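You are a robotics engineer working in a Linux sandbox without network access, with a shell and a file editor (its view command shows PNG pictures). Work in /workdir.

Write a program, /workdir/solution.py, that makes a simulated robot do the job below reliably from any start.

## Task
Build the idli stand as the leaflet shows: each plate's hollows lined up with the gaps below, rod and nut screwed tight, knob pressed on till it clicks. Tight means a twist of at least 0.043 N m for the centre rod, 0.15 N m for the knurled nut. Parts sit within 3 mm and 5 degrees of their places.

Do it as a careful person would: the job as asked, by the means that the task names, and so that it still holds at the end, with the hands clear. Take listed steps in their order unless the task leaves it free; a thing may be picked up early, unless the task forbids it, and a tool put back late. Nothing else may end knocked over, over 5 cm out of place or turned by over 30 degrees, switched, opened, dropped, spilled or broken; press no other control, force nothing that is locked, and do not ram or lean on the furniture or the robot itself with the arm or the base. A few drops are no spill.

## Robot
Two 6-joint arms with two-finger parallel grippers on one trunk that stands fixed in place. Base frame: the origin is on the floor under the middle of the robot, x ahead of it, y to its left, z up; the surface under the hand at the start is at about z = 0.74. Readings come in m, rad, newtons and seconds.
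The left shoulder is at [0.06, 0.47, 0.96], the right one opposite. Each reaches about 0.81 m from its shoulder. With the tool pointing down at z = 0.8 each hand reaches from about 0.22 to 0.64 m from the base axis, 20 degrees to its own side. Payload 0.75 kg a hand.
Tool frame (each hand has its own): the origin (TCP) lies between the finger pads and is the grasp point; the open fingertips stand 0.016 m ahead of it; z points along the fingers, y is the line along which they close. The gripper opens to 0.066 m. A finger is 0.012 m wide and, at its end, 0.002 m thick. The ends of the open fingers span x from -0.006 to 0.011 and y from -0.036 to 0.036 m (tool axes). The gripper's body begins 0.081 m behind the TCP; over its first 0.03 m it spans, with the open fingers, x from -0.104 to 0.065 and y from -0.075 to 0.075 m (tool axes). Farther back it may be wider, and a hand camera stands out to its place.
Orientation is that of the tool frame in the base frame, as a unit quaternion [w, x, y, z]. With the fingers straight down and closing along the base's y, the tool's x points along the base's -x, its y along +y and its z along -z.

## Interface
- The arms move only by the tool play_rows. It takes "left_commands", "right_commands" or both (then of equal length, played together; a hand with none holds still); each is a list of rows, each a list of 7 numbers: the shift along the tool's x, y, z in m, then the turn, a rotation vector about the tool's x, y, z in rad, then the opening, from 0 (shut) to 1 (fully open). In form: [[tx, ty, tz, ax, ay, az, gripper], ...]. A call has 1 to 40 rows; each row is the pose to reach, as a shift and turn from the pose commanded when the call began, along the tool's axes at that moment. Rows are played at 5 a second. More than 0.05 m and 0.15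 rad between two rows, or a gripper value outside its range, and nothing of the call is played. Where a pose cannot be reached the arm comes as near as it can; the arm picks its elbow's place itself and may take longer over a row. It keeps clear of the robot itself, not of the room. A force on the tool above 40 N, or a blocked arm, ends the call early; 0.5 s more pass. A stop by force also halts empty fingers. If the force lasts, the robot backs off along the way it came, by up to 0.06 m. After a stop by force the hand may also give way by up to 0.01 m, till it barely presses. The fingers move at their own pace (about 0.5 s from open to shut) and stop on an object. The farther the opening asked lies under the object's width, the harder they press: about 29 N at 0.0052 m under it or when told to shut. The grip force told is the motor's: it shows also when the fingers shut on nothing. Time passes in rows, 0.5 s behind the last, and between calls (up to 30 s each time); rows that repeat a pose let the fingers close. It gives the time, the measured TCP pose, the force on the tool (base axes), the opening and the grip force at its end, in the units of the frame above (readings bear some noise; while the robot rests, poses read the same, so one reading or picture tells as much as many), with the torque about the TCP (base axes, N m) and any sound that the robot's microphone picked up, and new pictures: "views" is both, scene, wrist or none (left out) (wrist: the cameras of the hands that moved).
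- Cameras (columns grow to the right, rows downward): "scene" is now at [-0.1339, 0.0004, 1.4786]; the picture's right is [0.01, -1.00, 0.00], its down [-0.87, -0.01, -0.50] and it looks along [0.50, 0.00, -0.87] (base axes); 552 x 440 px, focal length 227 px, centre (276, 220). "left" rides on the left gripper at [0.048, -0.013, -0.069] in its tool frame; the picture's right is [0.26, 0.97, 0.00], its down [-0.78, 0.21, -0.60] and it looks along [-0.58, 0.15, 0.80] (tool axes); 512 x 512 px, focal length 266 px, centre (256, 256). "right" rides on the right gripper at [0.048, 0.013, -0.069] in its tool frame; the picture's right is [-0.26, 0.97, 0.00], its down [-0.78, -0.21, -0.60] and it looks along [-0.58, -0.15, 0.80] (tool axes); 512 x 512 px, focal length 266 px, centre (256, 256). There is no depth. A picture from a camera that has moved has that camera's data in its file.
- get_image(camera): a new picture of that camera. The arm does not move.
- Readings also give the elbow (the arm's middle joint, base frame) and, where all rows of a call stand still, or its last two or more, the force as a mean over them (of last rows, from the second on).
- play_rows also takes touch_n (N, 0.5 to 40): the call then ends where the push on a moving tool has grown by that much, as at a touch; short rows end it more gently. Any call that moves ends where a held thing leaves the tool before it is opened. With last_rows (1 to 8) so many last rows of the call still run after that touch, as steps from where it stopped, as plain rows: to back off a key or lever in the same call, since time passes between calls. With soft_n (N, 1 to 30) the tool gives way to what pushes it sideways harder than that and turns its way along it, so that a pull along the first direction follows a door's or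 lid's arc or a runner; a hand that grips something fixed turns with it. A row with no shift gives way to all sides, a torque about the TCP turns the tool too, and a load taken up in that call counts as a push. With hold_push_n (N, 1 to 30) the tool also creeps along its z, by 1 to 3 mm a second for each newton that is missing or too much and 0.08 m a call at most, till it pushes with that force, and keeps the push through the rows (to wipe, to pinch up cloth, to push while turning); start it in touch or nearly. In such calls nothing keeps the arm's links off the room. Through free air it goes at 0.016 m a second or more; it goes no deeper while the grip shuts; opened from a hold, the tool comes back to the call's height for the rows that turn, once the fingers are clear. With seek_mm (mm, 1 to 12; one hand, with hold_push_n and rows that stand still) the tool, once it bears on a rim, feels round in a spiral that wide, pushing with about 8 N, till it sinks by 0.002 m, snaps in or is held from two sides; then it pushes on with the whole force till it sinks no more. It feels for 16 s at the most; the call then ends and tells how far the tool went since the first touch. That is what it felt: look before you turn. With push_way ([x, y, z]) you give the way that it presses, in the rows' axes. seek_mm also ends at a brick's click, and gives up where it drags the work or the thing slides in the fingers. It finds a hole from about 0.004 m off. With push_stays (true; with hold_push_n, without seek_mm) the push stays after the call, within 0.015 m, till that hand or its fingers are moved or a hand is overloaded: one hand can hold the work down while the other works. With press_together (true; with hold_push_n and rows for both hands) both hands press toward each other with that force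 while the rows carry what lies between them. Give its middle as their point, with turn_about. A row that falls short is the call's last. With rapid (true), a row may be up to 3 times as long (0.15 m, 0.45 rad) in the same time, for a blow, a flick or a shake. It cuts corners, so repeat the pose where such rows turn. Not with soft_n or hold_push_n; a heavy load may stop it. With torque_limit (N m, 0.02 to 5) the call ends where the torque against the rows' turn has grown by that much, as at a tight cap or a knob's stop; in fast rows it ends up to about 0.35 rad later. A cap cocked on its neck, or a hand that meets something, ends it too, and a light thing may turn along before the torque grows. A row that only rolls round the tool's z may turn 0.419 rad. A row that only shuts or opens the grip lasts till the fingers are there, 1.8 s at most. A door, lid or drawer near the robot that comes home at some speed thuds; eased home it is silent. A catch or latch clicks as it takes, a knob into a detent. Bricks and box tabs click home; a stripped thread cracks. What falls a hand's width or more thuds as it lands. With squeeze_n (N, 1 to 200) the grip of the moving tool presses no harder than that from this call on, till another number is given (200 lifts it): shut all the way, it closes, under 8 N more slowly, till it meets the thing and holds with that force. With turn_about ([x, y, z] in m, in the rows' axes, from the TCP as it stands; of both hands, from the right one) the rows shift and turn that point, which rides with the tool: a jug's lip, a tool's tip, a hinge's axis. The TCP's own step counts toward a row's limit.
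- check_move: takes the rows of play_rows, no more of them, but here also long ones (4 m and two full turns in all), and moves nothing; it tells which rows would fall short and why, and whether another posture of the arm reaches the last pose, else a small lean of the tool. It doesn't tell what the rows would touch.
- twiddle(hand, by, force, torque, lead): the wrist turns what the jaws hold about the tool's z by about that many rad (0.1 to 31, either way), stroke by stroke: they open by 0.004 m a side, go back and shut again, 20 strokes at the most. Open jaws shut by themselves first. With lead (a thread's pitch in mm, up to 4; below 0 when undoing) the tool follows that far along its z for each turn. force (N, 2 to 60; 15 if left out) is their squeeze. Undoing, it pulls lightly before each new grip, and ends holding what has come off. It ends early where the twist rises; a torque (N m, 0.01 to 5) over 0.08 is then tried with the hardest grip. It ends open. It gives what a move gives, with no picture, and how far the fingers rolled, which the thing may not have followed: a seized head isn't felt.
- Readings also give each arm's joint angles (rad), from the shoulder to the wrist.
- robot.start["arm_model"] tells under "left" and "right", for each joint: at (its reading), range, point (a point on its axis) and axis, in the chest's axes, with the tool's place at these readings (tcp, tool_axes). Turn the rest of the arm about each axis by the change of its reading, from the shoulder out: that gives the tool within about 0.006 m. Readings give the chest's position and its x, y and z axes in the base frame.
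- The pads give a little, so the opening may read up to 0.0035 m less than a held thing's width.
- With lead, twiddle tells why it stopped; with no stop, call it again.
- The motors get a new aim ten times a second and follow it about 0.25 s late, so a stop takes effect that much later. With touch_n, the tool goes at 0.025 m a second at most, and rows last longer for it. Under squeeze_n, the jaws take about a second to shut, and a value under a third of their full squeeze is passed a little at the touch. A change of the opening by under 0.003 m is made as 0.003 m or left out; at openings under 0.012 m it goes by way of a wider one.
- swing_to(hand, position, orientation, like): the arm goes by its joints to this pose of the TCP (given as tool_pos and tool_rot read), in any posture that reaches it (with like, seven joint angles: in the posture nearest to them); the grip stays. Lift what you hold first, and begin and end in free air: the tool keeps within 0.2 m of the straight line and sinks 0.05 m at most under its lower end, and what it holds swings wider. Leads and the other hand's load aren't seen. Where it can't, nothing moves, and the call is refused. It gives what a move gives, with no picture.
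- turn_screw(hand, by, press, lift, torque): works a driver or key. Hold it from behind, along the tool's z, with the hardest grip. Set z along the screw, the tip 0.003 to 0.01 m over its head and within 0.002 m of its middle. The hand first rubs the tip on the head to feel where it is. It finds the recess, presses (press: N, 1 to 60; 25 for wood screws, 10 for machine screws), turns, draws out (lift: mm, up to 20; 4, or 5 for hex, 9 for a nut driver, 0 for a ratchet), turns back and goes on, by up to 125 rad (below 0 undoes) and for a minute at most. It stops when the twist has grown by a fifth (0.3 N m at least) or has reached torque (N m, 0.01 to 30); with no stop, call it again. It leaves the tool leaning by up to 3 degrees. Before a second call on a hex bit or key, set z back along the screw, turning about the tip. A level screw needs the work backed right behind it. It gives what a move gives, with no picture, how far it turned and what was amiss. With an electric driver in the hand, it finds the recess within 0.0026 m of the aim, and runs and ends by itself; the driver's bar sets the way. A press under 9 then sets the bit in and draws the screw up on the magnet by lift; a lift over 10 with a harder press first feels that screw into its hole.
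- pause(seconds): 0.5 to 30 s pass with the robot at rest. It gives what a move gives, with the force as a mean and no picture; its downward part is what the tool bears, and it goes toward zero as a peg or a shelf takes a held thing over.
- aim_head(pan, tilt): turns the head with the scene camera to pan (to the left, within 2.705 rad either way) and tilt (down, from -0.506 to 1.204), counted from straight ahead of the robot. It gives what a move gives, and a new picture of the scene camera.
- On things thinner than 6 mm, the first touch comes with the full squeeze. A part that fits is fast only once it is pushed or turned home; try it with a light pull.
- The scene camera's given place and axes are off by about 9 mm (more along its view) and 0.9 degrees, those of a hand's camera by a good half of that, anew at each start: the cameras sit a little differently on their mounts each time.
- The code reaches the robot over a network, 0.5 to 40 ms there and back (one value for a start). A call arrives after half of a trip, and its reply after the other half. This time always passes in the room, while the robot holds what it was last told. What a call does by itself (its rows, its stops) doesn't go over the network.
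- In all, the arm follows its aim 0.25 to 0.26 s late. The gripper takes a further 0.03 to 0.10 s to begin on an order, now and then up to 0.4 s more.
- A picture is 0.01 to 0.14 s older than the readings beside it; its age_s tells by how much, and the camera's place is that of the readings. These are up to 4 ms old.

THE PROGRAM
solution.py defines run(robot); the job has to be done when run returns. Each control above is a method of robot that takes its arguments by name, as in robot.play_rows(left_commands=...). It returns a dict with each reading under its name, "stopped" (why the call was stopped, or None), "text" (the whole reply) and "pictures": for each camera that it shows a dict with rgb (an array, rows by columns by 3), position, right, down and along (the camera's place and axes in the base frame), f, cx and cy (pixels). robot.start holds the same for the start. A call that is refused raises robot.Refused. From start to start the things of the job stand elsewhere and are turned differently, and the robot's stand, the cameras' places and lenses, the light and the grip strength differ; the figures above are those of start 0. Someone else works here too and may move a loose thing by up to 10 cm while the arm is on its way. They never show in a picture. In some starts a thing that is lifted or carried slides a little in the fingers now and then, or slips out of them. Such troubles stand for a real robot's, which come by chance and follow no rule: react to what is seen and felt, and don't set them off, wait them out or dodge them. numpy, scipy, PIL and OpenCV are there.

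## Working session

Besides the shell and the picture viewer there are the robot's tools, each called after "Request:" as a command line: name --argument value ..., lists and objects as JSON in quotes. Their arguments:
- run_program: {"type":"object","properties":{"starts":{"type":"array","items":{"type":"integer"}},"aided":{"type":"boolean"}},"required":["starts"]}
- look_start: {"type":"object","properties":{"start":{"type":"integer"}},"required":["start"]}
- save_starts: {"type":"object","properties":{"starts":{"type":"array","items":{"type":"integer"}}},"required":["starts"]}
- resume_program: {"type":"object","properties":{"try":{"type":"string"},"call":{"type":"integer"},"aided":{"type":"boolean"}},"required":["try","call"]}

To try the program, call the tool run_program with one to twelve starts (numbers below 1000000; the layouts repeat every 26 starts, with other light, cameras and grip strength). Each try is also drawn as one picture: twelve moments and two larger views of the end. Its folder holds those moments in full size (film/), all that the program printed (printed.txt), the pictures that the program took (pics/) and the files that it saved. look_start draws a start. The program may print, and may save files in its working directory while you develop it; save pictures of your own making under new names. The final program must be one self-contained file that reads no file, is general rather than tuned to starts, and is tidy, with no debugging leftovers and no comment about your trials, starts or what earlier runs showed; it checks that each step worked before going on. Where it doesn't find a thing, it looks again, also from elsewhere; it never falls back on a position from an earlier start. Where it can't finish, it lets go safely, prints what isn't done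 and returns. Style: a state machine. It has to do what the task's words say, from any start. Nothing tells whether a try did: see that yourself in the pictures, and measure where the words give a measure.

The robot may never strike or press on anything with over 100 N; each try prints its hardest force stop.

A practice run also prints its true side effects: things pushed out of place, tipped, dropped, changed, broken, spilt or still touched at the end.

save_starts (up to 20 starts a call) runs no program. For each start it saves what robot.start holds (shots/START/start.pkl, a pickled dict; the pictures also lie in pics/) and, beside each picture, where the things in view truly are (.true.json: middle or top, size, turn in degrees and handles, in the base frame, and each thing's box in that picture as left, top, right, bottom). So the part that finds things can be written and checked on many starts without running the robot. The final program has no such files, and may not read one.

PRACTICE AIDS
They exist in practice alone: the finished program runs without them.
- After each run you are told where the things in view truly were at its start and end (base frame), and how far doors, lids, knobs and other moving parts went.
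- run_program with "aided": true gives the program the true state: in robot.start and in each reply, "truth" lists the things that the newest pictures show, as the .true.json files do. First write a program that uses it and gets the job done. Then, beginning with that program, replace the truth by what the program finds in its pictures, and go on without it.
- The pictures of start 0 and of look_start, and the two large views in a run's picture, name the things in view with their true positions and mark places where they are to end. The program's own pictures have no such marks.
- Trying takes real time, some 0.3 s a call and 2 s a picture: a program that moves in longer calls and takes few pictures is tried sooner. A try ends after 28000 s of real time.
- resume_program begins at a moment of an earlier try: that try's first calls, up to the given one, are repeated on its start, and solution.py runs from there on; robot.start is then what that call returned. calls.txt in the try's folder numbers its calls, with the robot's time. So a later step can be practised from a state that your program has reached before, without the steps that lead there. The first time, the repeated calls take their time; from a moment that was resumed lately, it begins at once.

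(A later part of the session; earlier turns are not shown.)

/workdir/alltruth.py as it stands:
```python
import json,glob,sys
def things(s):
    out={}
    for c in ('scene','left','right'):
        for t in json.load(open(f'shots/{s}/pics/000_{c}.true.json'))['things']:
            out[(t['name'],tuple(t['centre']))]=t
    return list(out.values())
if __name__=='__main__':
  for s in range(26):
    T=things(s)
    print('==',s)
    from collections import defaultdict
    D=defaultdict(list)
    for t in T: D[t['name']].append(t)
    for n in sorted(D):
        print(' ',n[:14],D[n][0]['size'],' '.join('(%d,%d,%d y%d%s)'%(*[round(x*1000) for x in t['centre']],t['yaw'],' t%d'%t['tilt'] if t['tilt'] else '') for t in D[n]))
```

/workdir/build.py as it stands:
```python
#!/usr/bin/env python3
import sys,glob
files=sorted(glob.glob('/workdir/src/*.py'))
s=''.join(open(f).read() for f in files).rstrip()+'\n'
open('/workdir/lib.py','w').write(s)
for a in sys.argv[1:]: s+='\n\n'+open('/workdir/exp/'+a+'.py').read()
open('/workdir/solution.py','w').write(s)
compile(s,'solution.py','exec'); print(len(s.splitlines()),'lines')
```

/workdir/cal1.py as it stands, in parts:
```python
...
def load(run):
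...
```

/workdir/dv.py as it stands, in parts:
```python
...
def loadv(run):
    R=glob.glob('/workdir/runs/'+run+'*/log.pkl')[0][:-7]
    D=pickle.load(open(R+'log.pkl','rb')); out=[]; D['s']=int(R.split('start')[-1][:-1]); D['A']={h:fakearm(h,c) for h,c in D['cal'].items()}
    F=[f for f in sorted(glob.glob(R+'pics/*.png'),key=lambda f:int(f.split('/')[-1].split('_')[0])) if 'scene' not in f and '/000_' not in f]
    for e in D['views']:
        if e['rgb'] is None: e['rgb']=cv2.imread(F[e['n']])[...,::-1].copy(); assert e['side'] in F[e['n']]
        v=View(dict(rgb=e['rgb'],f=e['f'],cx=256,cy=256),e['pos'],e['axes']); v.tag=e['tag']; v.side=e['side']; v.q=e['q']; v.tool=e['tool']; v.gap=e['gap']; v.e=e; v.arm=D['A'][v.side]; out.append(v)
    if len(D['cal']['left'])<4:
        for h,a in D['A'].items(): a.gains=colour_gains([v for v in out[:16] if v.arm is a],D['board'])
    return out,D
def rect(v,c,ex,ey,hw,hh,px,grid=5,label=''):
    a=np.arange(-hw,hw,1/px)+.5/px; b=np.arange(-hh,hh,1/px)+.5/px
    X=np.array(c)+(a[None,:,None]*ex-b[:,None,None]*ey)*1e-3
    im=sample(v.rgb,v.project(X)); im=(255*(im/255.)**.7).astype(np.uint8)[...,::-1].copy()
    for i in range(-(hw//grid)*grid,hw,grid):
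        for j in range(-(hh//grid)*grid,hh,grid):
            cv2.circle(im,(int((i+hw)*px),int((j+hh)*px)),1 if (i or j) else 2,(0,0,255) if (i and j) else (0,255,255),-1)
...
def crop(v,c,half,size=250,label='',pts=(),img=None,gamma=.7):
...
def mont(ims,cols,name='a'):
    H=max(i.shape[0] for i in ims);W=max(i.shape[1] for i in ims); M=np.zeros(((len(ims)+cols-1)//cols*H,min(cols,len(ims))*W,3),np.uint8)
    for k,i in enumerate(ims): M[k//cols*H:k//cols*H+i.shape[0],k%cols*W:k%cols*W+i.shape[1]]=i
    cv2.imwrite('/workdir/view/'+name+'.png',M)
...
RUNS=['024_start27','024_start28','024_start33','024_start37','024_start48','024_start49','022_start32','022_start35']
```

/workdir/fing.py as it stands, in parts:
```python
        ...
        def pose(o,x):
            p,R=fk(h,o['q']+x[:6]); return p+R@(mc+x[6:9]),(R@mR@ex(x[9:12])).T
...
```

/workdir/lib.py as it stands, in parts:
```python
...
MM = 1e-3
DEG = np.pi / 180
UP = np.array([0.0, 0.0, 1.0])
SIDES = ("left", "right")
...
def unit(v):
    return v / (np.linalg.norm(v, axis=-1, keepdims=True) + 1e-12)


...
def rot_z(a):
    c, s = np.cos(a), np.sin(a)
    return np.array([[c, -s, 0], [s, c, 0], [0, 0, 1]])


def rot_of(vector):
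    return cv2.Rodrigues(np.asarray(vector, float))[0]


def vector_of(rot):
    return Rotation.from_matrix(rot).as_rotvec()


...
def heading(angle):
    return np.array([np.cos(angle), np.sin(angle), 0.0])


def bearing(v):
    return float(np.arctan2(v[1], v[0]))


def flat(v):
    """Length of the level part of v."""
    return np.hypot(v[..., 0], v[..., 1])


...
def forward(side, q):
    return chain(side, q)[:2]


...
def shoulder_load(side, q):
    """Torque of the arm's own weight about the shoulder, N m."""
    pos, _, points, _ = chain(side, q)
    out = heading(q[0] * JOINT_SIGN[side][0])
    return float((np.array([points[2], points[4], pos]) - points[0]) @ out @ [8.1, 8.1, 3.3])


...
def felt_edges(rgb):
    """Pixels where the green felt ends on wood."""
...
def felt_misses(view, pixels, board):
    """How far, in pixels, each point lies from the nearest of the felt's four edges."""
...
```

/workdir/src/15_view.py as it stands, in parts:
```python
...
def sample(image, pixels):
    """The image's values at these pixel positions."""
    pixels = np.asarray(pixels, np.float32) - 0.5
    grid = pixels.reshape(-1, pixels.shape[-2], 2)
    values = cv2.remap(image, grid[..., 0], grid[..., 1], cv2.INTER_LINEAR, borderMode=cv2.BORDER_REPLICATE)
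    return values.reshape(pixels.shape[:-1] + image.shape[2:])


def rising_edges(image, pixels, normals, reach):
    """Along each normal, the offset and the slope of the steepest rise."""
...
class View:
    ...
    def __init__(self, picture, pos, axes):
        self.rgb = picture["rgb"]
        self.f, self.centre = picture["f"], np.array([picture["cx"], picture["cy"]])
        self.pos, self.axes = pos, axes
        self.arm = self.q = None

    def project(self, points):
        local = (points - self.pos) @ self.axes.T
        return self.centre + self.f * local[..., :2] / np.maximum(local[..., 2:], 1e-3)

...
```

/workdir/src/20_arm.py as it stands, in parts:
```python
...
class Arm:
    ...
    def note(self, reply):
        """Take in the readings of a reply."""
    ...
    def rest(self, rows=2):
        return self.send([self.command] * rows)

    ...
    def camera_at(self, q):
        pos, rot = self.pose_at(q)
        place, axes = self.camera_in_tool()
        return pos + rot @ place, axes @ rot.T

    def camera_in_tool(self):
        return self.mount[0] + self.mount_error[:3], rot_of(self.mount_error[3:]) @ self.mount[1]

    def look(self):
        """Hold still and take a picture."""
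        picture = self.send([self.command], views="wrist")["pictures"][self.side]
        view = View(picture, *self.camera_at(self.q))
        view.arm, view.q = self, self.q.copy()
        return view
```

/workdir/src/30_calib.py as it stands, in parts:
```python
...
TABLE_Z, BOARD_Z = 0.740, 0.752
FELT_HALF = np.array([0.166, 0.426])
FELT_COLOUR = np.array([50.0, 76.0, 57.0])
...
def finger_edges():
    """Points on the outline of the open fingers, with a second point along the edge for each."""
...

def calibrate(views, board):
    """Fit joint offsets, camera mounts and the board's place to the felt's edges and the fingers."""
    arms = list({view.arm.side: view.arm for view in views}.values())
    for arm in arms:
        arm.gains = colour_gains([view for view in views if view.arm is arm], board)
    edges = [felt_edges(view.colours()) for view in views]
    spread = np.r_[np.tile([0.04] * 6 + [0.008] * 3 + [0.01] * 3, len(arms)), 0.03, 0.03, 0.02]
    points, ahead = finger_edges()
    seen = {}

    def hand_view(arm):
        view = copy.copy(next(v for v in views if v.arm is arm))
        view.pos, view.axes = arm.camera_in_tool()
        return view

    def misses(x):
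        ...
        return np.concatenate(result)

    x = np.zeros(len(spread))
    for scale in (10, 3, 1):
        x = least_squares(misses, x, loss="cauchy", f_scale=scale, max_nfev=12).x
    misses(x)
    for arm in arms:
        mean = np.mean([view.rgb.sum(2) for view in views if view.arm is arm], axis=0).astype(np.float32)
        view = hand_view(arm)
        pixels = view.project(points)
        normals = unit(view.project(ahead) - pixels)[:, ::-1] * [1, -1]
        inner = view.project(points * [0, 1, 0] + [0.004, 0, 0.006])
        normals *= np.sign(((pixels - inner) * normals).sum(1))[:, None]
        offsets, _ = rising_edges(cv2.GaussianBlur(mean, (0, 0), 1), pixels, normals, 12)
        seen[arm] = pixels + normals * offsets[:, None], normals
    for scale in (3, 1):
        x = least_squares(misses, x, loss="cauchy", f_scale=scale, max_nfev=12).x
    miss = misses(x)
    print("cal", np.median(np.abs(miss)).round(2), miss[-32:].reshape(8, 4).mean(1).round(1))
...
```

View /workdir/view/a.png

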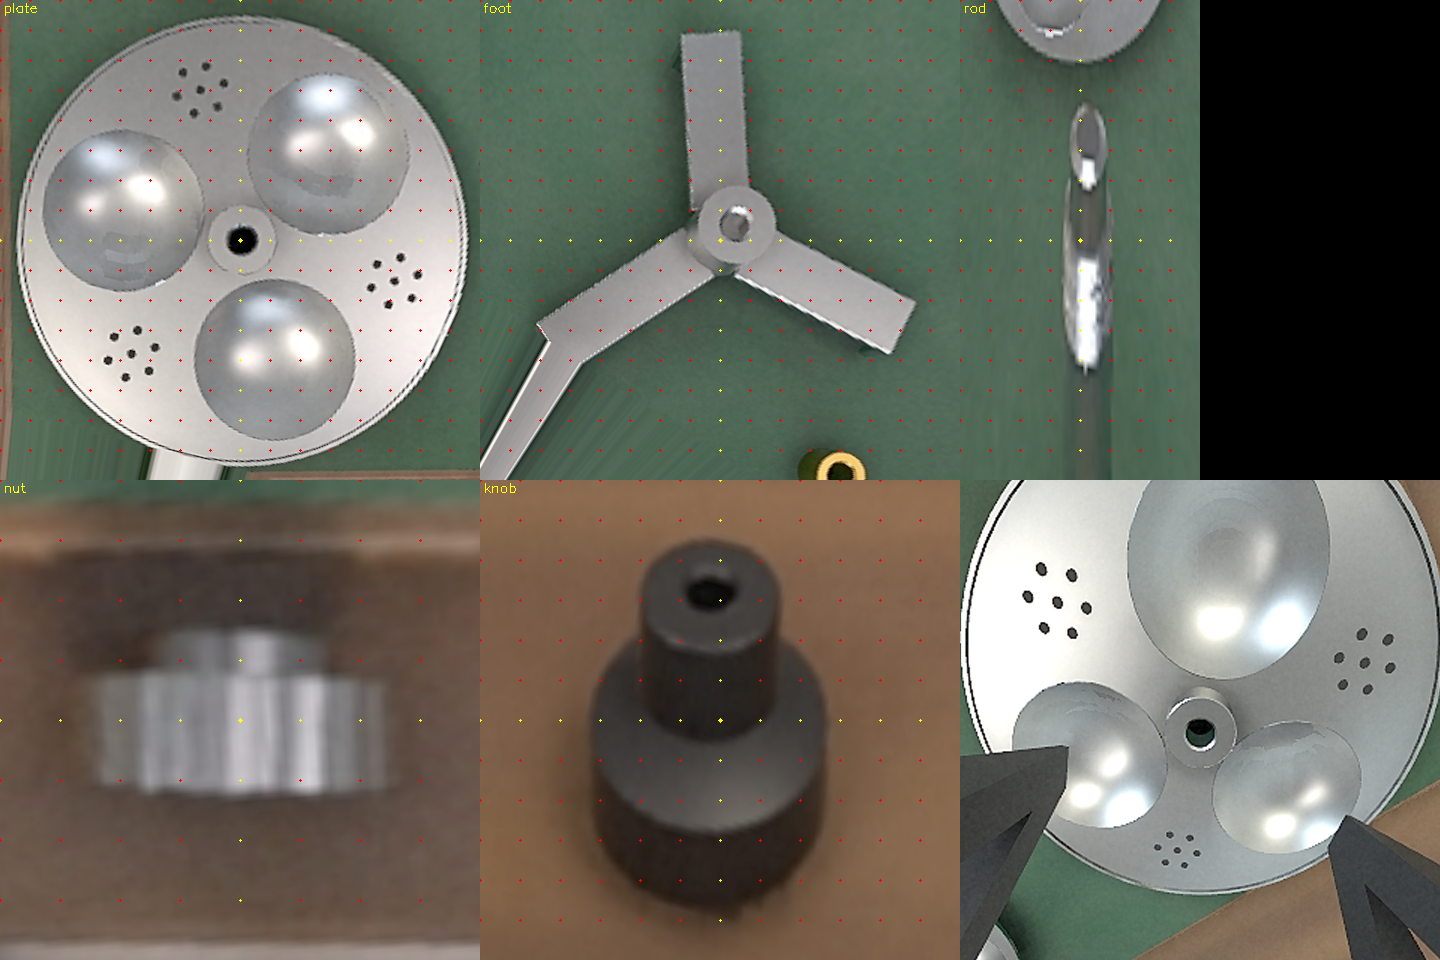

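```bash
cd /workdir; cat > src/35_parts.py <<'E'
# ------------------------------------------------------------------- parts

def ring(count):
    """Level unit vectors, evenly spread."""
    angles = (np.arange(count) + 0.5) * 2 * np.pi / count
    return np.c_[np.cos(angles), np.sin(angles), np.zeros(count)]


def edge_rows(points, first, second, length, crease=True, hole=False):
    """Edge points, each with the normals of the two faces that meet there and the length it stands for."""
    rows = np.zeros((len(points), 12))
    rows[:, :3], rows[:, 3:6], rows[:, 6:9], rows[:, 9:] = points * MM, first, second, (length, crease, hole)
    return rows


def turned_edges(profile, sides=True):
    """The edges of a turned part; its profile (radius, z in mm) runs from the hole's top round to its bottom."""
    profile = np.array(profile, float)
    normals = unit(np.diff(profile, axis=0)[:, ::-1] * [-1, 1])
    normals = np.vstack([[-1, 0], normals, [-1, 0]])
    rows = []
    for k, (r, z) in enumerate(profile):
        face, other = (normals[k], normals[k + 1]) if k else (normals[1], normals[0])
        last = k == len(profile) - 1
        if r > 0 and (k == 0 or last or face[0] * other[1] - face[1] * other[0] < 0):
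            out = ring(int(8 * np.sqrt(r)))
            rows.append(edge_rows(out * r + UP * z, out * face[0] + UP * face[1], out * other[0] + UP * other[1],
                                  2 * np.pi * r / len(out), hole=k == 0 or last))
        if sides and not last and other[0] > 0.9 and k:
            out, half = ring(20), rot_z(np.pi / 20)
            for t in (0.2, 0.5, 0.8):
                r1, z1 = profile[k] + t * (profile[k + 1] - profile[k])
                rows.append(edge_rows(out * r1 * 1.005 + UP * z1, out @ half, out @ half.T,
                                      (z - profile[k + 1, 1]) / 3, crease=False))
    return np.vstack(rows)


def thrice(rows):
    """The same edges at every third of a turn."""
    return np.vstack([np.c_[(rows[:, :9].reshape(-1, 3) @ rot_z(a).T).reshape(-1, 9), rows[:, 9:]]
                      for a in np.arange(3) * 120 * DEG])


def plate_edges(sheet=-5.0, rim=(73.0, -3.0), cluster=51.5, pitch=8.0, dot=1.5):
    """The rim, the hub and the steam holes, which lie between the hollows."""
    holes = np.vstack([[0, 0, 0], ring(6) * pitch]) + [-cluster, 0, sheet]
    dots = [edge_rows(centre + ring(4) * dot, UP, -ring(4), 4.0, hole=True) for centre in holes]
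    return np.vstack([turned_edges([(4.6, 6), (11, 6), (11, sheet), (rim[0], sheet), (0, sheet)], False)[:43],
                      edge_rows(ring(60) * rim[0] + UP * rim[1], UP, ring(60), 3.0), thrice(np.vstack(dots))])


def foot_edges(top=-7.0, half=9.0, length=68.7):
    """The top edges of the hub and the legs."""
    along = np.linspace(20, length - 3, 9)
    rows = [edge_rows(np.c_[along, [sign * half] * 9, [top] * 9], UP, [0, sign, 0], 5.0) for sign in (-1, 1)]
    rows.append(edge_rows(np.array([[length, y, top] for y in (-6, -2, 2, 6)]), UP, [1, 0, 0], 4.5))
    return np.vstack([turned_edges([(4.6, 6), (12, 6), (12, top), (0, top)], False)[:44], thrice(np.vstack(rows))])


@dataclass(frozen=True, eq=False)
class Kind:
    """A sort of part. Its origin is the middle of the cylinder that the fingers hold."""
    name: str
    finish: str              # steel, brass, black or wood
    edges: np.ndarray
    radius: float            # of that cylinder
    below: float             # from the origin down to the face that seats on the stand
    above: float             # from the origin up to the top
    rest: float              # height of the origin over what the part stands on
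    extent: float            # radius of the whole part
    period: float = 0.0      # turn after which it looks the same; 0 if round
    two_ways: bool = False   # fits either way up


FOOT = Kind("foot", "steel", foot_edges(), 12 * MM, 22 * MM, 6 * MM, 22 * MM, 70 * MM, 120 * DEG)
PLATE = Kind("plate", "steel", plate_edges(), 11 * MM, 6 * MM, 6 * MM, 18 * MM, 73 * MM, 120 * DEG)
ROD = Kind("rod", "steel", turned_edges([(0, 35), (3, 35), (3, 23), (4, 23), (4, -130), (0, -130)], False),
           4 * MM, 150 * MM, 35 * MM, 150 * MM, 10 * MM)
SOCKET = Kind("socket", "wood", turned_edges([(10.5, 9), (19, 9), (19, -9), (0, -9)]),
              19 * MM, 9 * MM, 9 * MM, 9 * MM, 19 * MM)
SLEEVE = Kind("sleeve", "brass", turned_edges([(4.8, 7.5), (8, 7.5), (8, -7.5), (4.8, -7.5)]),
              8 * MM, 7.5 * MM, 7.5 * MM, 7.5 * MM, 8 * MM, two_ways=True)
WASHER = Kind("washer", "steel", turned_edges([(4.5, 1), (11, 1), (11, -1), (4.5, -1)], False),
              11 * MM, 1 * MM, 1 * MM, 1 * MM, 11 * MM, two_ways=True)
NUT = Kind("nut", "steel", turned_edges([(4, 4.5), (14, 4.5), (14, -4.5), (8, -4.5), (8, -7.5), (4, -7.5)], False),
           14 * MM, 7.5 * MM, 4.5 * MM, 7.5 * MM, 14 * MM)
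KNOB = Kind("knob", "black", turned_edges([(0, 6.5), (12, 6.5), (15, 3.5), (15, -3.5), (9, -6.5), (9, -20.5), (3, -20.5)]),
            15 * MM, 20.5 * MM, 6.5 * MM, 20.5 * MM, 15 * MM)


class Part:
    """One thing and its pose; the frame's z is its axis, its x points to a leg or a hollow."""

    def __init__(self, kind, pos, rot=None):
        self.kind, self.pos, self.rot = kind, np.array(pos, float), np.eye(3) if rot is None else rot
        self.match = 0.0                     # how well it showed when last seen, up to 1

    @property
    def axis(self):
        return self.rot[:, 2]

    @property
    def yaw(self):
        return bearing(self.rot[:, 0])

    def spheres(self):
        """Spheres (x, y, z, radius) that fill the part, in its own frame."""
        if self.kind is PLATE:
            sheet = np.vstack([ring(18) * 0.062, ring(9) * 0.035]) - 0.008 * UP
            return np.vstack([np.c_[sheet, [0.012] * 27], [0, 0, -0.004, 0.012]])
        if self.kind is FOOT:
            legs = [[*(r * heading(a)[:2]), -0.015, 0.01] for r in (0.03, 0.046, 0.062) for a in np.arange(3) * 120 * DEG]
            return np.array(legs + [[0, 0, -0.005, 0.013]])
        if self.kind is ROD:
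            return np.array([[0, 0, z, 0.007] for z in np.linspace(-0.143, 0.03, 13)])
        return np.array([[0, 0, 0, self.kind.radius + 2 * MM]])

    def columns(self):
        """Upright cylinders (x, y, radius, top) that cover the part."""
        if self.kind is ROD and self.axis[2] > 0.9:
            return np.array([[*self.pos[:2], 0.006, self.pos[2] + ROD.above]])
        spheres = self.spheres()
        centres = self.pos + spheres[:, :3] @ self.rot.T
        rise = 0.3 if self.kind in (PLATE, FOOT) else 1.0
        tops = centres[:, 2] + spheres[:, 3] * np.r_[[rise] * (len(spheres) - 1), 0.9]
        return np.c_[centres[:, :2], spheres[:, 3], tops]


class World:
    """The board and what lies about on it."""

    def __init__(self, board):
        self.board = board
        self.loose = []                      # parts that lie about
        self.built = []                      # parts of the stand, from the foot up
        self.posts = np.zeros((0, 4))        # pegs and the rod's socket, as columns

    def on_board(self, points, margin=0.0):
        local = (points[..., :2] - self.board[:2]) @ rot_z(self.board[2])[:2, :2]
        return np.all(np.abs(local) < FELT_HALF + 4 * MM + margin, axis=-1)

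    def floor(self, points, margin=0.0):
        return np.where(self.on_board(points, margin), BOARD_Z, TABLE_Z)

    def columns(self, ignore=()):
        return np.vstack([self.posts] + [p.columns() for p in self.loose + self.built if p not in ignore])

    def room(self, spheres, columns):
        """The least distance of these spheres from the table, the leaflet and the columns."""
        centres, radii = spheres[:, :3], spheres[:, 3]
        floor = centres[:, 2] - self.floor(centres, 2 * MM)
        leaflet = np.hypot(np.maximum(self.board[0] + LEAFLET_BEHIND - centres[:, 0], 0),
                           np.maximum(centres[:, 2] - LEAFLET_TOP, 0))
        aside = np.maximum(flat(centres[:, None, :2] - columns[:, :2]) - columns[:, 2], 0)
        things = np.hypot(aside, np.maximum(centres[:, 2:] - columns[:, 3], 0)).min(1, initial=1.0)
        return float((np.minimum(np.minimum(floor, leaflet), things) - radii).min())


LEAFLET_BEHIND, LEAFLET_TOP = 0.255, 1.03


E
cat > src/37_fit.py <<'E'
# ---------------------------------------------------- fitting parts to views

RANDOM = np.random.default_rng(0)


def ramp(value, zero, one):
    return np.clip((value - zero) / (one - zero), 0, 1)


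def layers(view, finish):
    """Three maps of a picture: how much it looks like this finish, its brightness, and where it is unhidden."""
    if finish not in view.maps:
        colours = cv2.GaussianBlur(view.colours(), (0, 0), 0.7) / FELT_COLOUR[1]
        red, green, blue = np.moveaxis(colours, 2, 0)
        most = colours.max(2)
        grey = ramp((most - colours.min(2)) / (most + 0.1), 0.27, 0.12)
        likeness = {"steel": lambda: np.maximum(grey * ramp(most, 0.55, 1.0), view.rgb.min(2) > 240),
                    "black": lambda: np.maximum(grey, ramp(most, 0.55, 0.35)),
                    "brass": lambda: ramp((blue + 0.05) / (green + 0.05), 0.66, 0.52),
                    "wood": lambda: ramp((red - green) / (red + green + 0.1), -0.08, 0.08)
                    * ramp((blue + 0.05) / (green + 0.05), 0.5, 0.62) * (1 - grey)}[finish]()
        clear = np.zeros(most.shape)
        clear[2:-2, 2:-2] = ~view.hidden[2:-2, 2:-2]
        view.maps[finish] = np.dstack([likeness, colours.mean(2), clear]).astype(np.float32)
    return view.maps[finish]


def outline(kind, view, positions, rots):
    """A part's edges in a picture, for many poses: pixels, normals, visible lengths and steps in likeness.

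    Bare steel shows its own colour only where it mirrors what is above it.
    """
    edges = kind.edges
    points, first, second = edges[:, :3], edges[:, 3:6], edges[:, 6:9]
    crease, hole = edges[:, 10] > 0, edges[:, 11] > 0
    eye = np.einsum("pji,pj->pi", rots, view.pos - positions)
    sight = unit(eye[:, None] - points)
    facing = [(sight * normal).sum(2) for normal in (first, second)]
    seen = [facing[0] > 0.03, (facing[1] > 0.03) & ~hole]
    shows = np.where(crease, seen[0] | seen[1], seen[0] ^ seen[1])
    if kind in (NUT, KNOB):
        reach = -points[:, 2] / np.where(np.abs(sight[..., 2]) > 1e-6, sight[..., 2], 1e-6)
        shows &= (reach < 0) | (flat(points + sight * reach[..., None]) > kind.radius - 0.5 * MM)
    if kind.finish == "steel":
        rise = np.einsum("pni,pi->pn", sight, rots[:, 2])
        seen = [s * ramp(2 * f * (rots[:, 2] @ n.T) - rise, -0.1, 0.2) for s, f, n in zip(seen, facing, (first, second))]
    across = np.cross(unit(np.cross(first, second)), sight)
    to_camera = view.axes @ rots
    local = (points - eye[:, None]) @ to_camera.transpose(0, 2, 1)
    level = local[..., :2] / np.maximum(local[..., 2:], 1e-3)
    turned = across @ to_camera.transpose(0, 2, 1)
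    normals = unit(turned[..., :2] - level * turned[..., 2:])
    lengths = shows * edges[:, 9] * np.linalg.norm(across, axis=2)
    return view.centre + view.f * level, normals, lengths, seen[0] * 1.0 - seen[1]


def scores(kind, views, positions, rots, reach):
    """For many poses, the length of edge that the pictures bear out, and the most that they could."""
    gained, possible = np.zeros(len(positions)), np.zeros(len(positions))
    for view in views:
        pixels, normals, lengths, steps = outline(kind, view, positions, rots)
        gap = normals * max(1.2, reach * view.f / np.linalg.norm(positions[0] - view.pos))
        inner, outer = (sample(layers(view, kind.finish), pixels + sign * gap) for sign in (-1, 1))
        lengths = lengths * inner[..., 2] * outer[..., 2]
        contrast = np.abs(inner[..., 1] - outer[..., 1]) / (inner[..., 1] + outer[..., 1] + 0.2)
        worth = steps * (inner[..., 0] - outer[..., 0]) - 0.25 * np.abs(steps) + 0.6 * contrast / (contrast + 0.1) - 0.2
        gained += (lengths * worth).sum(1)
        possible += (lengths * (0.75 * np.abs(steps) + 0.3)).sum(1)
    return gained, possible


def moved(part, changes):
    """The part's pose after each of these shifts, tips and turns about its own axis."""
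    turns = Rotation.from_rotvec(changes[:, 3:] * [1, 1, 0]) * Rotation.from_matrix(part.rot) \
        * Rotation.from_rotvec(changes[:, 3:] * [0, 0, 1])
    return part.pos + changes[:, :3], turns.as_matrix()


def search(part, views, spread, support=None, count=600):
    """Move the part to the best pose within about this spread; support gives the heights at which poses rest."""
    def poses(changes):
        positions, rots = moved(part, changes)
        if support is not None:
            positions[:, 2] = support(part.kind, positions, rots) + changes[:, 2]
        return positions, rots

    spread = np.asarray(spread, float)
    changes = np.vstack([np.zeros(6), RANDOM.uniform(-1, 1, (count, 6)) * spread])
    step = np.minimum(spread / 2, [2.5 * MM] * 3 + [0.25, 0.25, 0.06])
    for reach in np.array([2.0, 1.7, 1.4, 1.1, 0.9, 0.7, 0.5, 0.4]) * MM:
        gained, _ = scores(part.kind, views, *poses(changes), reach)
        best = changes[np.argsort(-gained)[:10]]
        trials = np.repeat(best, 12, axis=0) + RANDOM.normal(size=(120, 6)) * step * (reach / (2 * MM)) ** 1.5
        changes = np.vstack([best, np.clip(trials, -1.3 * spread, 1.3 * spread)])
    positions, rots = poses(best[:1])
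    return rated(Part(part.kind, positions[0], rots[0]), views)


def rated(part, views):
    gained, possible = scores(part.kind, views, part.pos[None], part.rot[None], 0.6 * MM)
    part.score, part.match = gained[0], gained[0] / max(possible[0], 40.0)
    return part


def polish(part, views, doubt, prior=None):
    """Fit the part's edges to a fraction of a pixel; doubt says how far it may leave the prior pose."""
    kind, prior, doubt = part.kind, prior or part, np.maximum(doubt, 1e-6)
    tip = np.cross(prior.axis, part.axis)
    change = np.r_[part.pos - prior.pos, tip[:2], vector_of((rot_of(tip) @ prior.rot).T @ part.rot)[2]]
    change = change * (doubt > 1e-6)
    nudges = np.vstack([np.zeros(6), np.eye(6) * 1e-5])
    for reach in (2.0, 1.5, 1.0):
        rows, misses, weights = [], [], []
        for view in views:
            pixels, normals, lengths, steps = outline(kind, view, *moved(prior, change + nudges))
            image = layers(view, kind.finish)
            inner, outer = (sample(image, pixels[0] + sign * 2 * normals[0]) for sign in (-1, 1))
            way = normals[0] * np.where(outer[:, 1] > inner[:, 1], 1, -1)[:, None]
            offsets, slopes = rising_edges(image[..., 1].copy(), pixels[0], way, reach)
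            strength = np.clip(slopes / (inner[:, 1] + outer[:, 1] + 0.2) / 0.05, 0, 1)
            rows.append(((pixels[1:] - pixels[0]) * way).sum(2).T / 1e-5)
            misses.append(offsets)
            weights.append(np.minimum(lengths[0], 1) * inner[:, 2] * outer[:, 2] * strength ** 2
                           * (0.3 + 0.7 * np.abs(steps[0])))
        rows, misses, weights, step = np.vstack(rows), np.concatenate(misses), np.concatenate(weights), np.zeros(6)
        for _ in range(4):
            weighted = rows.T * weights / (1 + ((misses - rows @ step) / (0.4 * reach)) ** 2)
            step = np.linalg.solve(weighted @ rows + np.diag(doubt ** -2), weighted @ misses - change / doubt ** 2)
        change = change + step
    positions, rots = moved(prior, change[None])
    return rated(Part(kind, positions[0], rots[0]), views)


E
python3 - <<'E'
p='src/15_view.py'; s=open(p).read()
s=s.replace("        self.arm = self.q = None\n","        self.arm = self.q = self.hidden = None\n        self.maps = {}\n")
open(p,'w').write(s)
p='src/30_calib.py'; s=open(p).read()
s=s.replace('''        view = hand_view(arm)
        pixels = view.project(points)
''','''        arm.fingers = finger_mask(mean)
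        view = hand_view(arm)
        pixels = view.project(points)
''')
s=s.replace('''def calibrate(''','''def finger_mask(mean):
    """The pixels that stay dark in the mean of many pictures."""
    dark = ndimage.binary_opening(mean < 0.5 * np.median(mean[:150]), iterations=2)
    labels, _ = ndimage.label(dark)
    rim = np.unique(np.r_[labels[200:, 2], labels[200:, -3], labels[-3]])
    return ndimage.binary_dilation(np.isin(labels, rim[rim > 0]), iterations=4)


def calibrate(''')
s=s.replace('''    for arm in arms:
        arm.note(arm.reply)
''','''    for arm in arms:
        arm.note(arm.reply)
    for view in views:
        view.hidden = view.arm.fingers
''')
open(p,'w').write(s)
p='src/20_arm.py'; s=open(p).read()
s=s.replace("view.arm, view.q = self, self.q.copy()","view.arm, view.q, view.hidden = self, self.q.copy(), self.fingers")
open(p,'w').write(s)
s=open('dv.py').read()
s=s.replace("    return out,D\n","""    for h,a in D['A'].items():
        a.fingers=D['fingers'][h] if 'fingers' in D else finger_mask(np.mean([v.rgb.sum(2) for v in out[:16] if v.arm is a],axis=0))
    for v in out: v.hidden=v.arm.fingers
    return out,D
def show(v,p,half=None,size=250,label='',**kw):
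    px,n,L,st=outline(p.kind,v,p.pos[None],p.rot[None]); px,L,st=px[0],L[0],st[0]
    return crop(v,p.pos,half or p.kind.extent*1.25+.008,size,label or f'{v.tag} {p.match:.2f}',[px[(L>0)&(abs(st)>.5)],px[(L>0)&(abs(st)<=.5)]],**kw)
""")
open('dv.py','w').write(s)
E
./build.py; cat > t.py <<'E'
from dv import *
ims=[]
for r in RUNS[:4]:
    V,D=loadv(r)
    for h,a in D['A'].items():
        m=np.mean([v.rgb for v in V[:16] if v.arm is a],axis=0).astype(np.uint8)*2; 
        m[a.fingers&~ndimage.binary_erosion(a.fingers)]=[0,0,255]
        v=copy.copy([v for v in V if v.arm is a][0]); v.pos,v.axes=a.camera_in_tool()
        for p in v.project(finger_edges()[0]): cv2.circle(m,(int(p[0]),int(p[1])),1,(0,255,255),-1)
        ims.append(cv2.resize(m[130:],None,fx=.75,fy=.75,interpolation=cv2.INTER_AREA))
mont(ims,4)
E
rm view/a.png; python3 t.py
```

```text
897 lines
```

View /workdir/view/a.png

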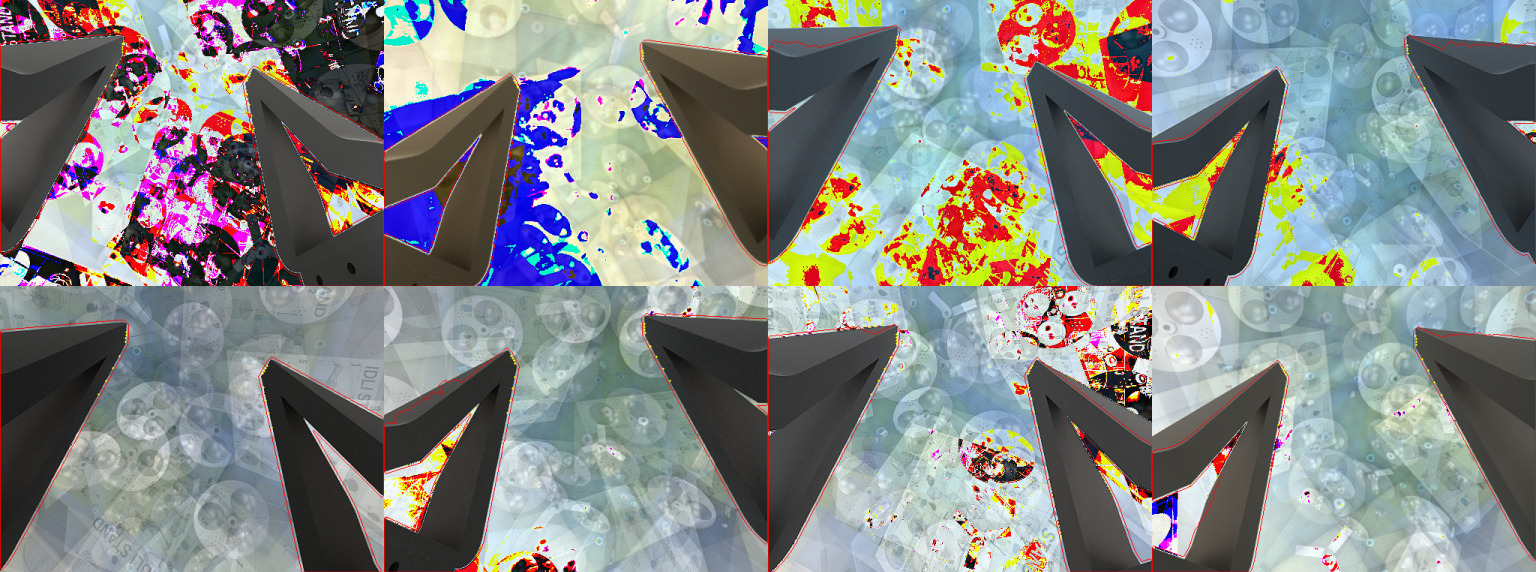

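```bash
cd /workdir; cat > t.py <<'E'
from dv import *
ims=[]
for r in ['024_start28','024_start48','022_start32','024_start49']:
    V,D=loadv(r); a=D['A']['left']
    m=np.mean([v.colours() for v in V[:16] if v.arm is a],axis=0)*1.8
    v=copy.copy(V[0]); v.pos,v.axes=a.camera_in_tool(); print(r,v.f,a.mount[0]*1e3,a.mount_error*1e3)
    for s in(-1,1): ims.append(crop(v,[.0,.033*s,.004],.017,370,r,[finger_edges()[0]],img=m))
mont(ims,4)
E
rm view/a.png; python3 t.py
```

```text
024_start28 265.9 [ 48.73 -12.44 -68.97] [-4.83 -1.21 -3.81 -5.87  1.22  1.07]
024_start48 265.9 [ 46.89 -12.85 -68.82] [-2.34  5.66 -4.11 -9.37 -4.4  -0.73]
022_start32 265.9 [ 47.24 -12.53 -68.99] [-2.01  3.97  5.58  6.21 -8.69 -1.92]
024_start49 265.9 [ 48.64 -13.33 -68.68] [-4.4  -3.11  0.97  2.2   3.87  7.59]
```

View /workdir/view/a.png

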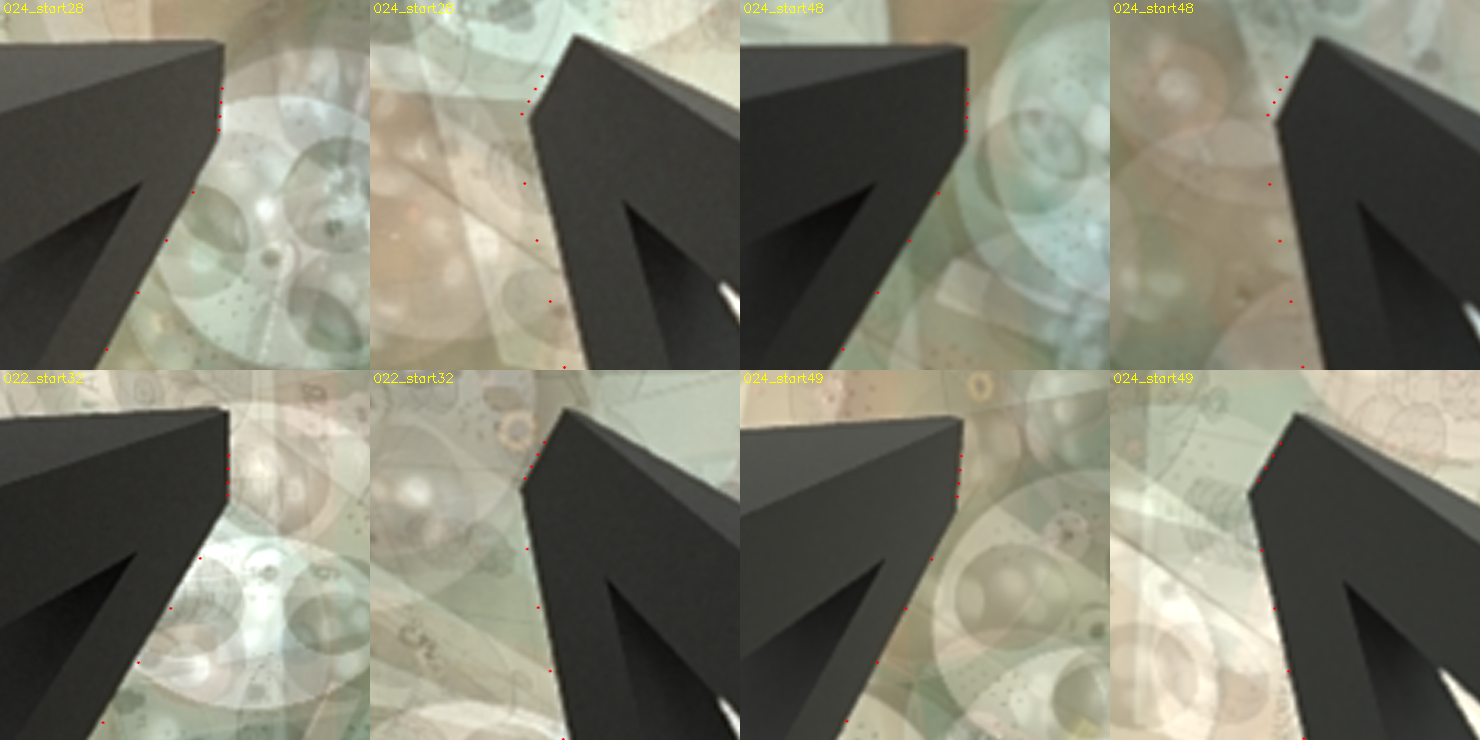

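```bash
cd /workdir; cat > cal3.py <<'E'
from dv import *
from alltruth import things
def fit(V,D,extra,verbose=True):
    arms=list(D['A'].values()); views=V[:16]; edges=[felt_edges(v.colours()) for v in views]; board=D['board']*[1,1,0]
    sp=dict(f=.02,k1=.01,cx=2,cy=2,s2=.002,s3=.003,b2=.003,b3=.003,hand=.003,base=.003,bx=.005,by=.005)
    names=list(sp); n=12+len(names)
    spread=np.r_[np.tile([.04]*6+[.008]*3+[.01]*3+[sp[k] if k in extra else 1e-9 for k in names],2),.03,.03,.02,[.002 if 'felt' in extra else 1e-9]*2]
    points,ahead=finger_edges(); seen={}; F0=FELT_HALF.copy()
    for a in arms:
        mean=np.mean([v.rgb.sum(2) for v in views if v.arm is a],axis=0).astype(np.float32)
        view=copy.copy(next(v for v in views if v.arm is a)); view.pos,view.axes=a.camera_in_tool()
        px=view.project(points); nr=unit(view.project(ahead)-px)[:,::-1]*[1,-1]; inner=view.project(points*[0,1,0]+[.004,0,.006]); nr*=np.sign(((px-inner)*nr).sum(1))[:,None]
        o,_=rising_edges(cv2.GaussianBlur(mean,(0,0),1),px,nr,12); seen[a]=px+nr*o[:,None],nr
    def und(p,e): d=(p-256-[e['cx'],e['cy']]); return 256+d*(1+e['k1']*(d**2).sum(1,keepdims=True)/266**2)/(1+e['f'])
    def misses(x):
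        x=x*spread; out=[x/spread*.6]; FELT_HALF[:]=F0+x[-2:]; fing=[]
        for k,a in enumerate(arms):
            y=x[n*k:n*k+n]; a.offsets,a.mount_error=y[:6],y[6:12]; e=dict(zip(names,y[12:]))
            for v,p in zip(views,edges):
                if v.arm is not a: continue
                q=v.q.copy(); q[1]+=e['s2']*(shoulder_load(a.side,q)-4); q[2]+=e['s3']*np.sin(q[1]+q[2])*3
                v.pos,v.axes=a.camera_at(q); v.pos=v.pos+[e['bx'],e['by'],e['base']]
                out.append(felt_misses(v,und(p,e),board+x[-5:-2]))
            view=copy.copy(next(v for v in views if v.arm is a)); view.pos,view.axes=a.camera_in_tool()
            fing.append(((view.project(points)-und(seen[a][0],e))*seen[a][1]).sum(1))
        return np.concatenate(out+fing)
    x=np.zeros(len(spread))
    for k,a in enumerate(arms): x[n*k:n*k+12]=np.r_[a.offsets,a.mount_error]/spread[:12]
    x[-3]=D['board'][2]/.02
    for sc in (2,.7): R=least_squares(misses,x,loss='cauchy',f_scale=sc,max_nfev=10); x=R.x
    m=misses(x); FELT_HALF[:]=F0; X=x*spread
    b=[t for t in things(D['s']%26) if 'board' in t['name']][0]
    print(D['s'],f'cost {R.cost:.0f} med {np.median(np.abs(m)):.2f} fing {np.abs(m[-32:]).mean():.2f}','board',((board+X[-5:-2]-[*b['centre'][:2],(b['yaw']+90)*DEG])*1e3).round(1),{k:(X[[12+i,n+12+i]]*(1 if k[0]=='c' else 1e3)).round(1).tolist() for i,k in enumerate(names) if k in extra},X[-2:]*1e3 if 'felt' in extra else '')
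if __name__=='__main__':
  for ex in sys.argv[1:]:
    print('==',ex)
    for r in RUNS: fit(*loadv(r),ex.split(','))
E
(python3 cal3.py none > /tmp/a.txt &  python3 cal3.py f > /tmp/b.txt; wait); cat /tmp/a.txt /tmp/b.txt
```

```text
== none
27 cost 134 med 0.20 fing 0.20 board [ 0.9  0.2 13.3] {} 
28 cost 190 med 0.22 fing 1.49 board [-2.4  6.5 15.9] {} 
33 cost 148 med 0.19 fing 0.28 board [ -1.8  -5.5 -14.6] {} 
37 cost 197 med 0.20 fing 0.47 board [-3.3  0.4  4. ] {} 
48 cost 168 med 0.21 fing 1.11 board [ 7.3  8.1 13.6] {} 
49 cost 211 med 0.20 fing 0.32 board [ 1.7  6.7 21.2] {} 
32 cost 220 med 0.23 fing 0.65 board [-2.9 -3.2 -3.5] {} 
35 cost 168 med 0.19 fing 0.23 board [-6.4 -1.7 -0.2] {} 
== f
27 cost 133 med 0.19 fing 0.33 board [ 1.   0.2 13.1] {'f': [-2.7, -0.5]} 
28 cost 181 med 0.22 fing 0.27 board [-2.   5.9 15.4] {'f': [-7.2, -4.0]} 
33 cost 145 med 0.19 fing 0.16 board [ -1.7  -5.4 -14.5] {'f': [-2.8, -0.2]} 
37 cost 192 med 0.20 fing 0.42 board [-3.   0.7  4.2] {'f': [-4.2, -3.0]} 
48 cost 166 med 0.21 fing 0.47 board [ 7.6  7.9 13.3] {'f': [-5.0, -3.3]} 
49 cost 210 med 0.19 fing 0.37 board [ 1.8  6.7 21.1] {'f': [-1.4, 1.6]} 
32 cost 217 med 0.24 fing 0.40 board [-2.8 -3.2 -3.8] {'f': [-5.3, -1.9]} 
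35 cost 164 med 0.18 fing 0.16 board [-6.4 -1.9 -0.2] {'f': [3.2, -0.7]} 
```

```bash
cd /workdir; cat > t.py <<'E'
from dv import *
for s in [27,1,2,7,11,22,23,100,101,102,103]:
    S=pickle.load(open(f'shots/{s}/start.pkl','rb'))
    print(s,S['chest position'],S['chest axes'][0],[((forward(h,np.delete(np.array(S[h+'_joint angles']),2))[0]-S[h+'_tool_pos'])*1e3).round(1) for h in SIDES])
E
python3 t.py; (python3 cal3.py bx,by,base s2,s3 > /tmp/a.txt &  python3 cal3.py felt k1,cx,cy,f > /tmp/b.txt; wait); cat /tmp/a.txt /tmp/b.txt
```

```text
27 [0.0, 0.0, 0.9599] [1.0, 0.0, 0.0] [array([-0.5, -0.1,  0.2]), array([-0.1, -0. ,  0.5])]
1 [-0.0, 0.0001, 0.9599] [1.0, 0.0, 0.0] [array([-0.2, -0.1,  0.3]), array([ 0.3, -0.3, -0.4])]
2 [0.0001, -0.0001, 0.9602] [1.0, 0.0, 0.0] [array([-0.2,  0.5, -0.2]), array([0.5, 0. , 0.2])]
7 [-0.0001, -0.0, 0.9601] [1.0, 0.0, 0.0] [array([-0. , -0.3,  0.3]), array([-0.2,  0.3,  0.2])]
11 [0.0001, 0.0003, 0.96] [1.0, 0.0, 0.0] [array([ 0.2,  0.2, -0. ]), array([-0. , -0.1, -0.2])]
22 [0.0001, -0.0, 0.9602] [1.0, 0.0, 0.0] [array([ 0.2, -0.3, -0.2]), array([-0.5,  0.6,  0.8])]
23 [-0.0, -0.0, 0.9599] [1.0, 0.0004, 0.0] [array([-0. ,  0.4,  0. ]), array([-0.7, -0. ,  0.2])]
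100 [-0.0001, 0.0, 0.96] [1.0, 0.0004, 0.0] [array([0. , 0.1, 0.4]), array([-0.1,  0.1, -0.2])]
101 [0.0, -0.0001, 0.9601] [1.0, 0.0, 0.0] [array([ 0.3,  0.4, -0.5]), array([-0. , -0.4,  0.8])]
102 [-0.0001, -0.0, 0.9601] [1.0, 0.0004, 0.0] [array([ 0.2, -0.2,  0.3]), array([-0.5, -0.4, -0.4])]
103 [0.0001, -0.0, 0.96] [1.0, 0.0004, 0.0] [array([-0. , -0. ,  0.6]), array([ 0. , -0.2, -0. ])]
== bx,by,base
27 cost 127 med 0.20 fing 0.20 board [ 0.5 -0.2 12.1] {'base': [-3.1, 1.0], 'bx': [1.2, -1.2], 'by': [0.3, -0.3]} 
28 cost 140 med 0.14 fing 0.30 board [-1.3  4.7 13. ] {'base': [3.0, 3.8], 'bx': [0.9, -1.0], 'by': [2.5, -2.4]} 
33 cost 136 med 0.18 fing 0.20 board [ -2.1  -5.1 -13.6] {'base': [1.8, -3.3], 'bx': [-1.2, 1.2], 'by': [0.4, -0.4]} 
37 cost 143 med 0.16 fing 0.25 board [-2.   3.3  7.1] {'base': [-1.2, 1.4], 'bx': [0.6, -0.6], 'by': [2.6, -2.7]} 
48 cost 147 med 0.20 fing 0.31 board [7.6 6.2 9.8] {'base': [5.2, -4.5], 'bx': [0.5, -0.5], 'by': [0.5, -0.5]} 
49 cost 194 med 0.19 fing 0.52 board [ 0.3  6.3 20.5] {'base': [-6.1, -1.2], 'bx': [1.3, -1.3], 'by': [0.5, -0.5]} 
32 cost 204 med 0.22 fing 0.32 board [-1.8 -4.5 -5.7] {'base': [2.6, 5.1], 'bx': [1.3, -1.3], 'by': [-0.7, 0.7]} 
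35 cost 157 med 0.17 fing 0.24 board [-5.8 -1.4  0.4] {'base': [1.2, 2.2], 'bx': [-0.3, 0.3], 'by': [-0.8, 0.8]} 
== s2,s3
27 cost 124 med 0.18 fing 0.22 board [ 0.9  0.3 13.6] {'s2': [-1.3, -0.4], 's3': [-0.8, 2.2]} 
28 cost 169 med 0.17 fing 1.79 board [-1.7  6.3 14.2] {'s2': [-1.8, 0.0], 's3': [-26.3, -16.9]} 
33 cost 126 med 0.16 fing 0.33 board [ -0.9  -4.8 -13. ] {'s2': [0.3, -1.8], 's3': [0.2, -2.4]} 
37 cost 188 med 0.20 fing 2.61 board [-1.7  2.3  7.7] {'s2': [-1.2, -2.1], 's3': [-8.4, -23.2]} 
48 cost 160 med 0.22 fing 0.97 board [ 7.1  8.3 13.8] {'s2': [0.2, -1.4], 's3': [-6.7, 0.2]} 
49 cost 197 med 0.18 fing 0.18 board [ 1.6  7.  21.9] {'s2': [-1.8, -0.5], 's3': [-5.5, -2.0]} 
32 cost 212 med 0.22 fing 0.93 board [-3.1 -2.9 -2.8] {'s2': [0.2, 0.7], 's3': [19.6, 1.8]} 
35 cost 166 med 0.19 fing 0.19 board [-6.4 -1.8 -0.2] {'s2': [-0.2, -0.1], 's3': [2.3, -1.3]} 
== felt
27 cost 131 med 0.18 fing 0.17 board [ 0.4  0.3 13.5] {} [-0.29 -0.3 ]
28 cost 157 med 0.17 fing 0.63 board [-2.7  5.5 14.9] {} [-0.53 -2.07]
33 cost 146 med 0.19 fing 0.26 board [ -1.7  -5.1 -14. ] {} [-0.16 -0.31]
37 cost 142 med 0.16 fing 0.19 board [-2.5  3.5  7.7] {} [-0.44 -2.49]
48 cost 162 med 0.20 fing 1.11 board [ 6.4  7.8 13.1] {} [-0.64 -0.2 ]
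49 cost 207 med 0.20 fing 0.45 board [ 1.7  6.6 21.1] {} [ 0.11 -0.48]
32 cost 205 med 0.21 fing 0.69 board [-3.2 -3.8 -4.5] {} [-0.72  0.41]
35 cost 150 med 0.15 fing 0.18 board [-6.5 -1.8 -0.4] {} [-0.39  0.66]
== k1,cx,cy,f
27 cost 119 med 0.17 fing 0.41 board [ 0.9  0.6 13.6] {'f': [-4.8, -2.2], 'k1': [-2.6, -2.3], 'cx': [-1.8, -0.3], 'cy': [-1.6, 0.4]} 
28 cost 178 med 0.22 fing 0.16 board [-2.2  6.1 15.6] {'f': [-7.3, -4.1], 'k1': [-0.2, -0.9], 'cx': [-0.8, 0.3], 'cy': [0.1, 0.3]} 
33 cost 136 med 0.18 fing 0.15 board [ -1.5  -5.3 -14.1] {'f': [-1.7, -3.0], 'k1': [1.0, -4.2], 'cx': [-0.1, 1.0], 'cy': [0.2, -1.0]} 
37 cost 181 med 0.18 fing 0.45 board [-3.2  0.8  4.3] {'f': [-4.5, -2.8], 'k1': [-1.3, -1.3], 'cx': [-1.3, 0.4], 'cy': [-1.2, 0.5]} 
48 cost 162 med 0.22 fing 0.77 board [ 7.4  7.9 13.4] {'f': [-3.6, -8.3], 'k1': [2.3, -5.2], 'cx': [0.0, 1.4], 'cy': [0.1, -1.8]} 
49 cost 205 med 0.18 fing 0.26 board [ 1.9  6.8 21.1] {'f': [-0.5, -1.5], 'k1': [0.5, -3.2], 'cx': [-0.6, 0.4], 'cy': [0.6, -0.4]} 
32 cost 199 med 0.22 fing 0.62 board [-2.5 -3.5 -3.5] {'f': [-4.5, -13.1], 'k1': [2.3, -10.3], 'cx': [0.5, 1.9], 'cy': [-0.3, -2.1]} 
35 cost 160 med 0.16 fing 0.12 board [-6.1 -1.9 -0.3] {'f': [1.6, -1.4], 'k1': [-2.4, -1.5], 'cx': [0.2, -0.4], 'cy': [0.3, 0.5]} 
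```

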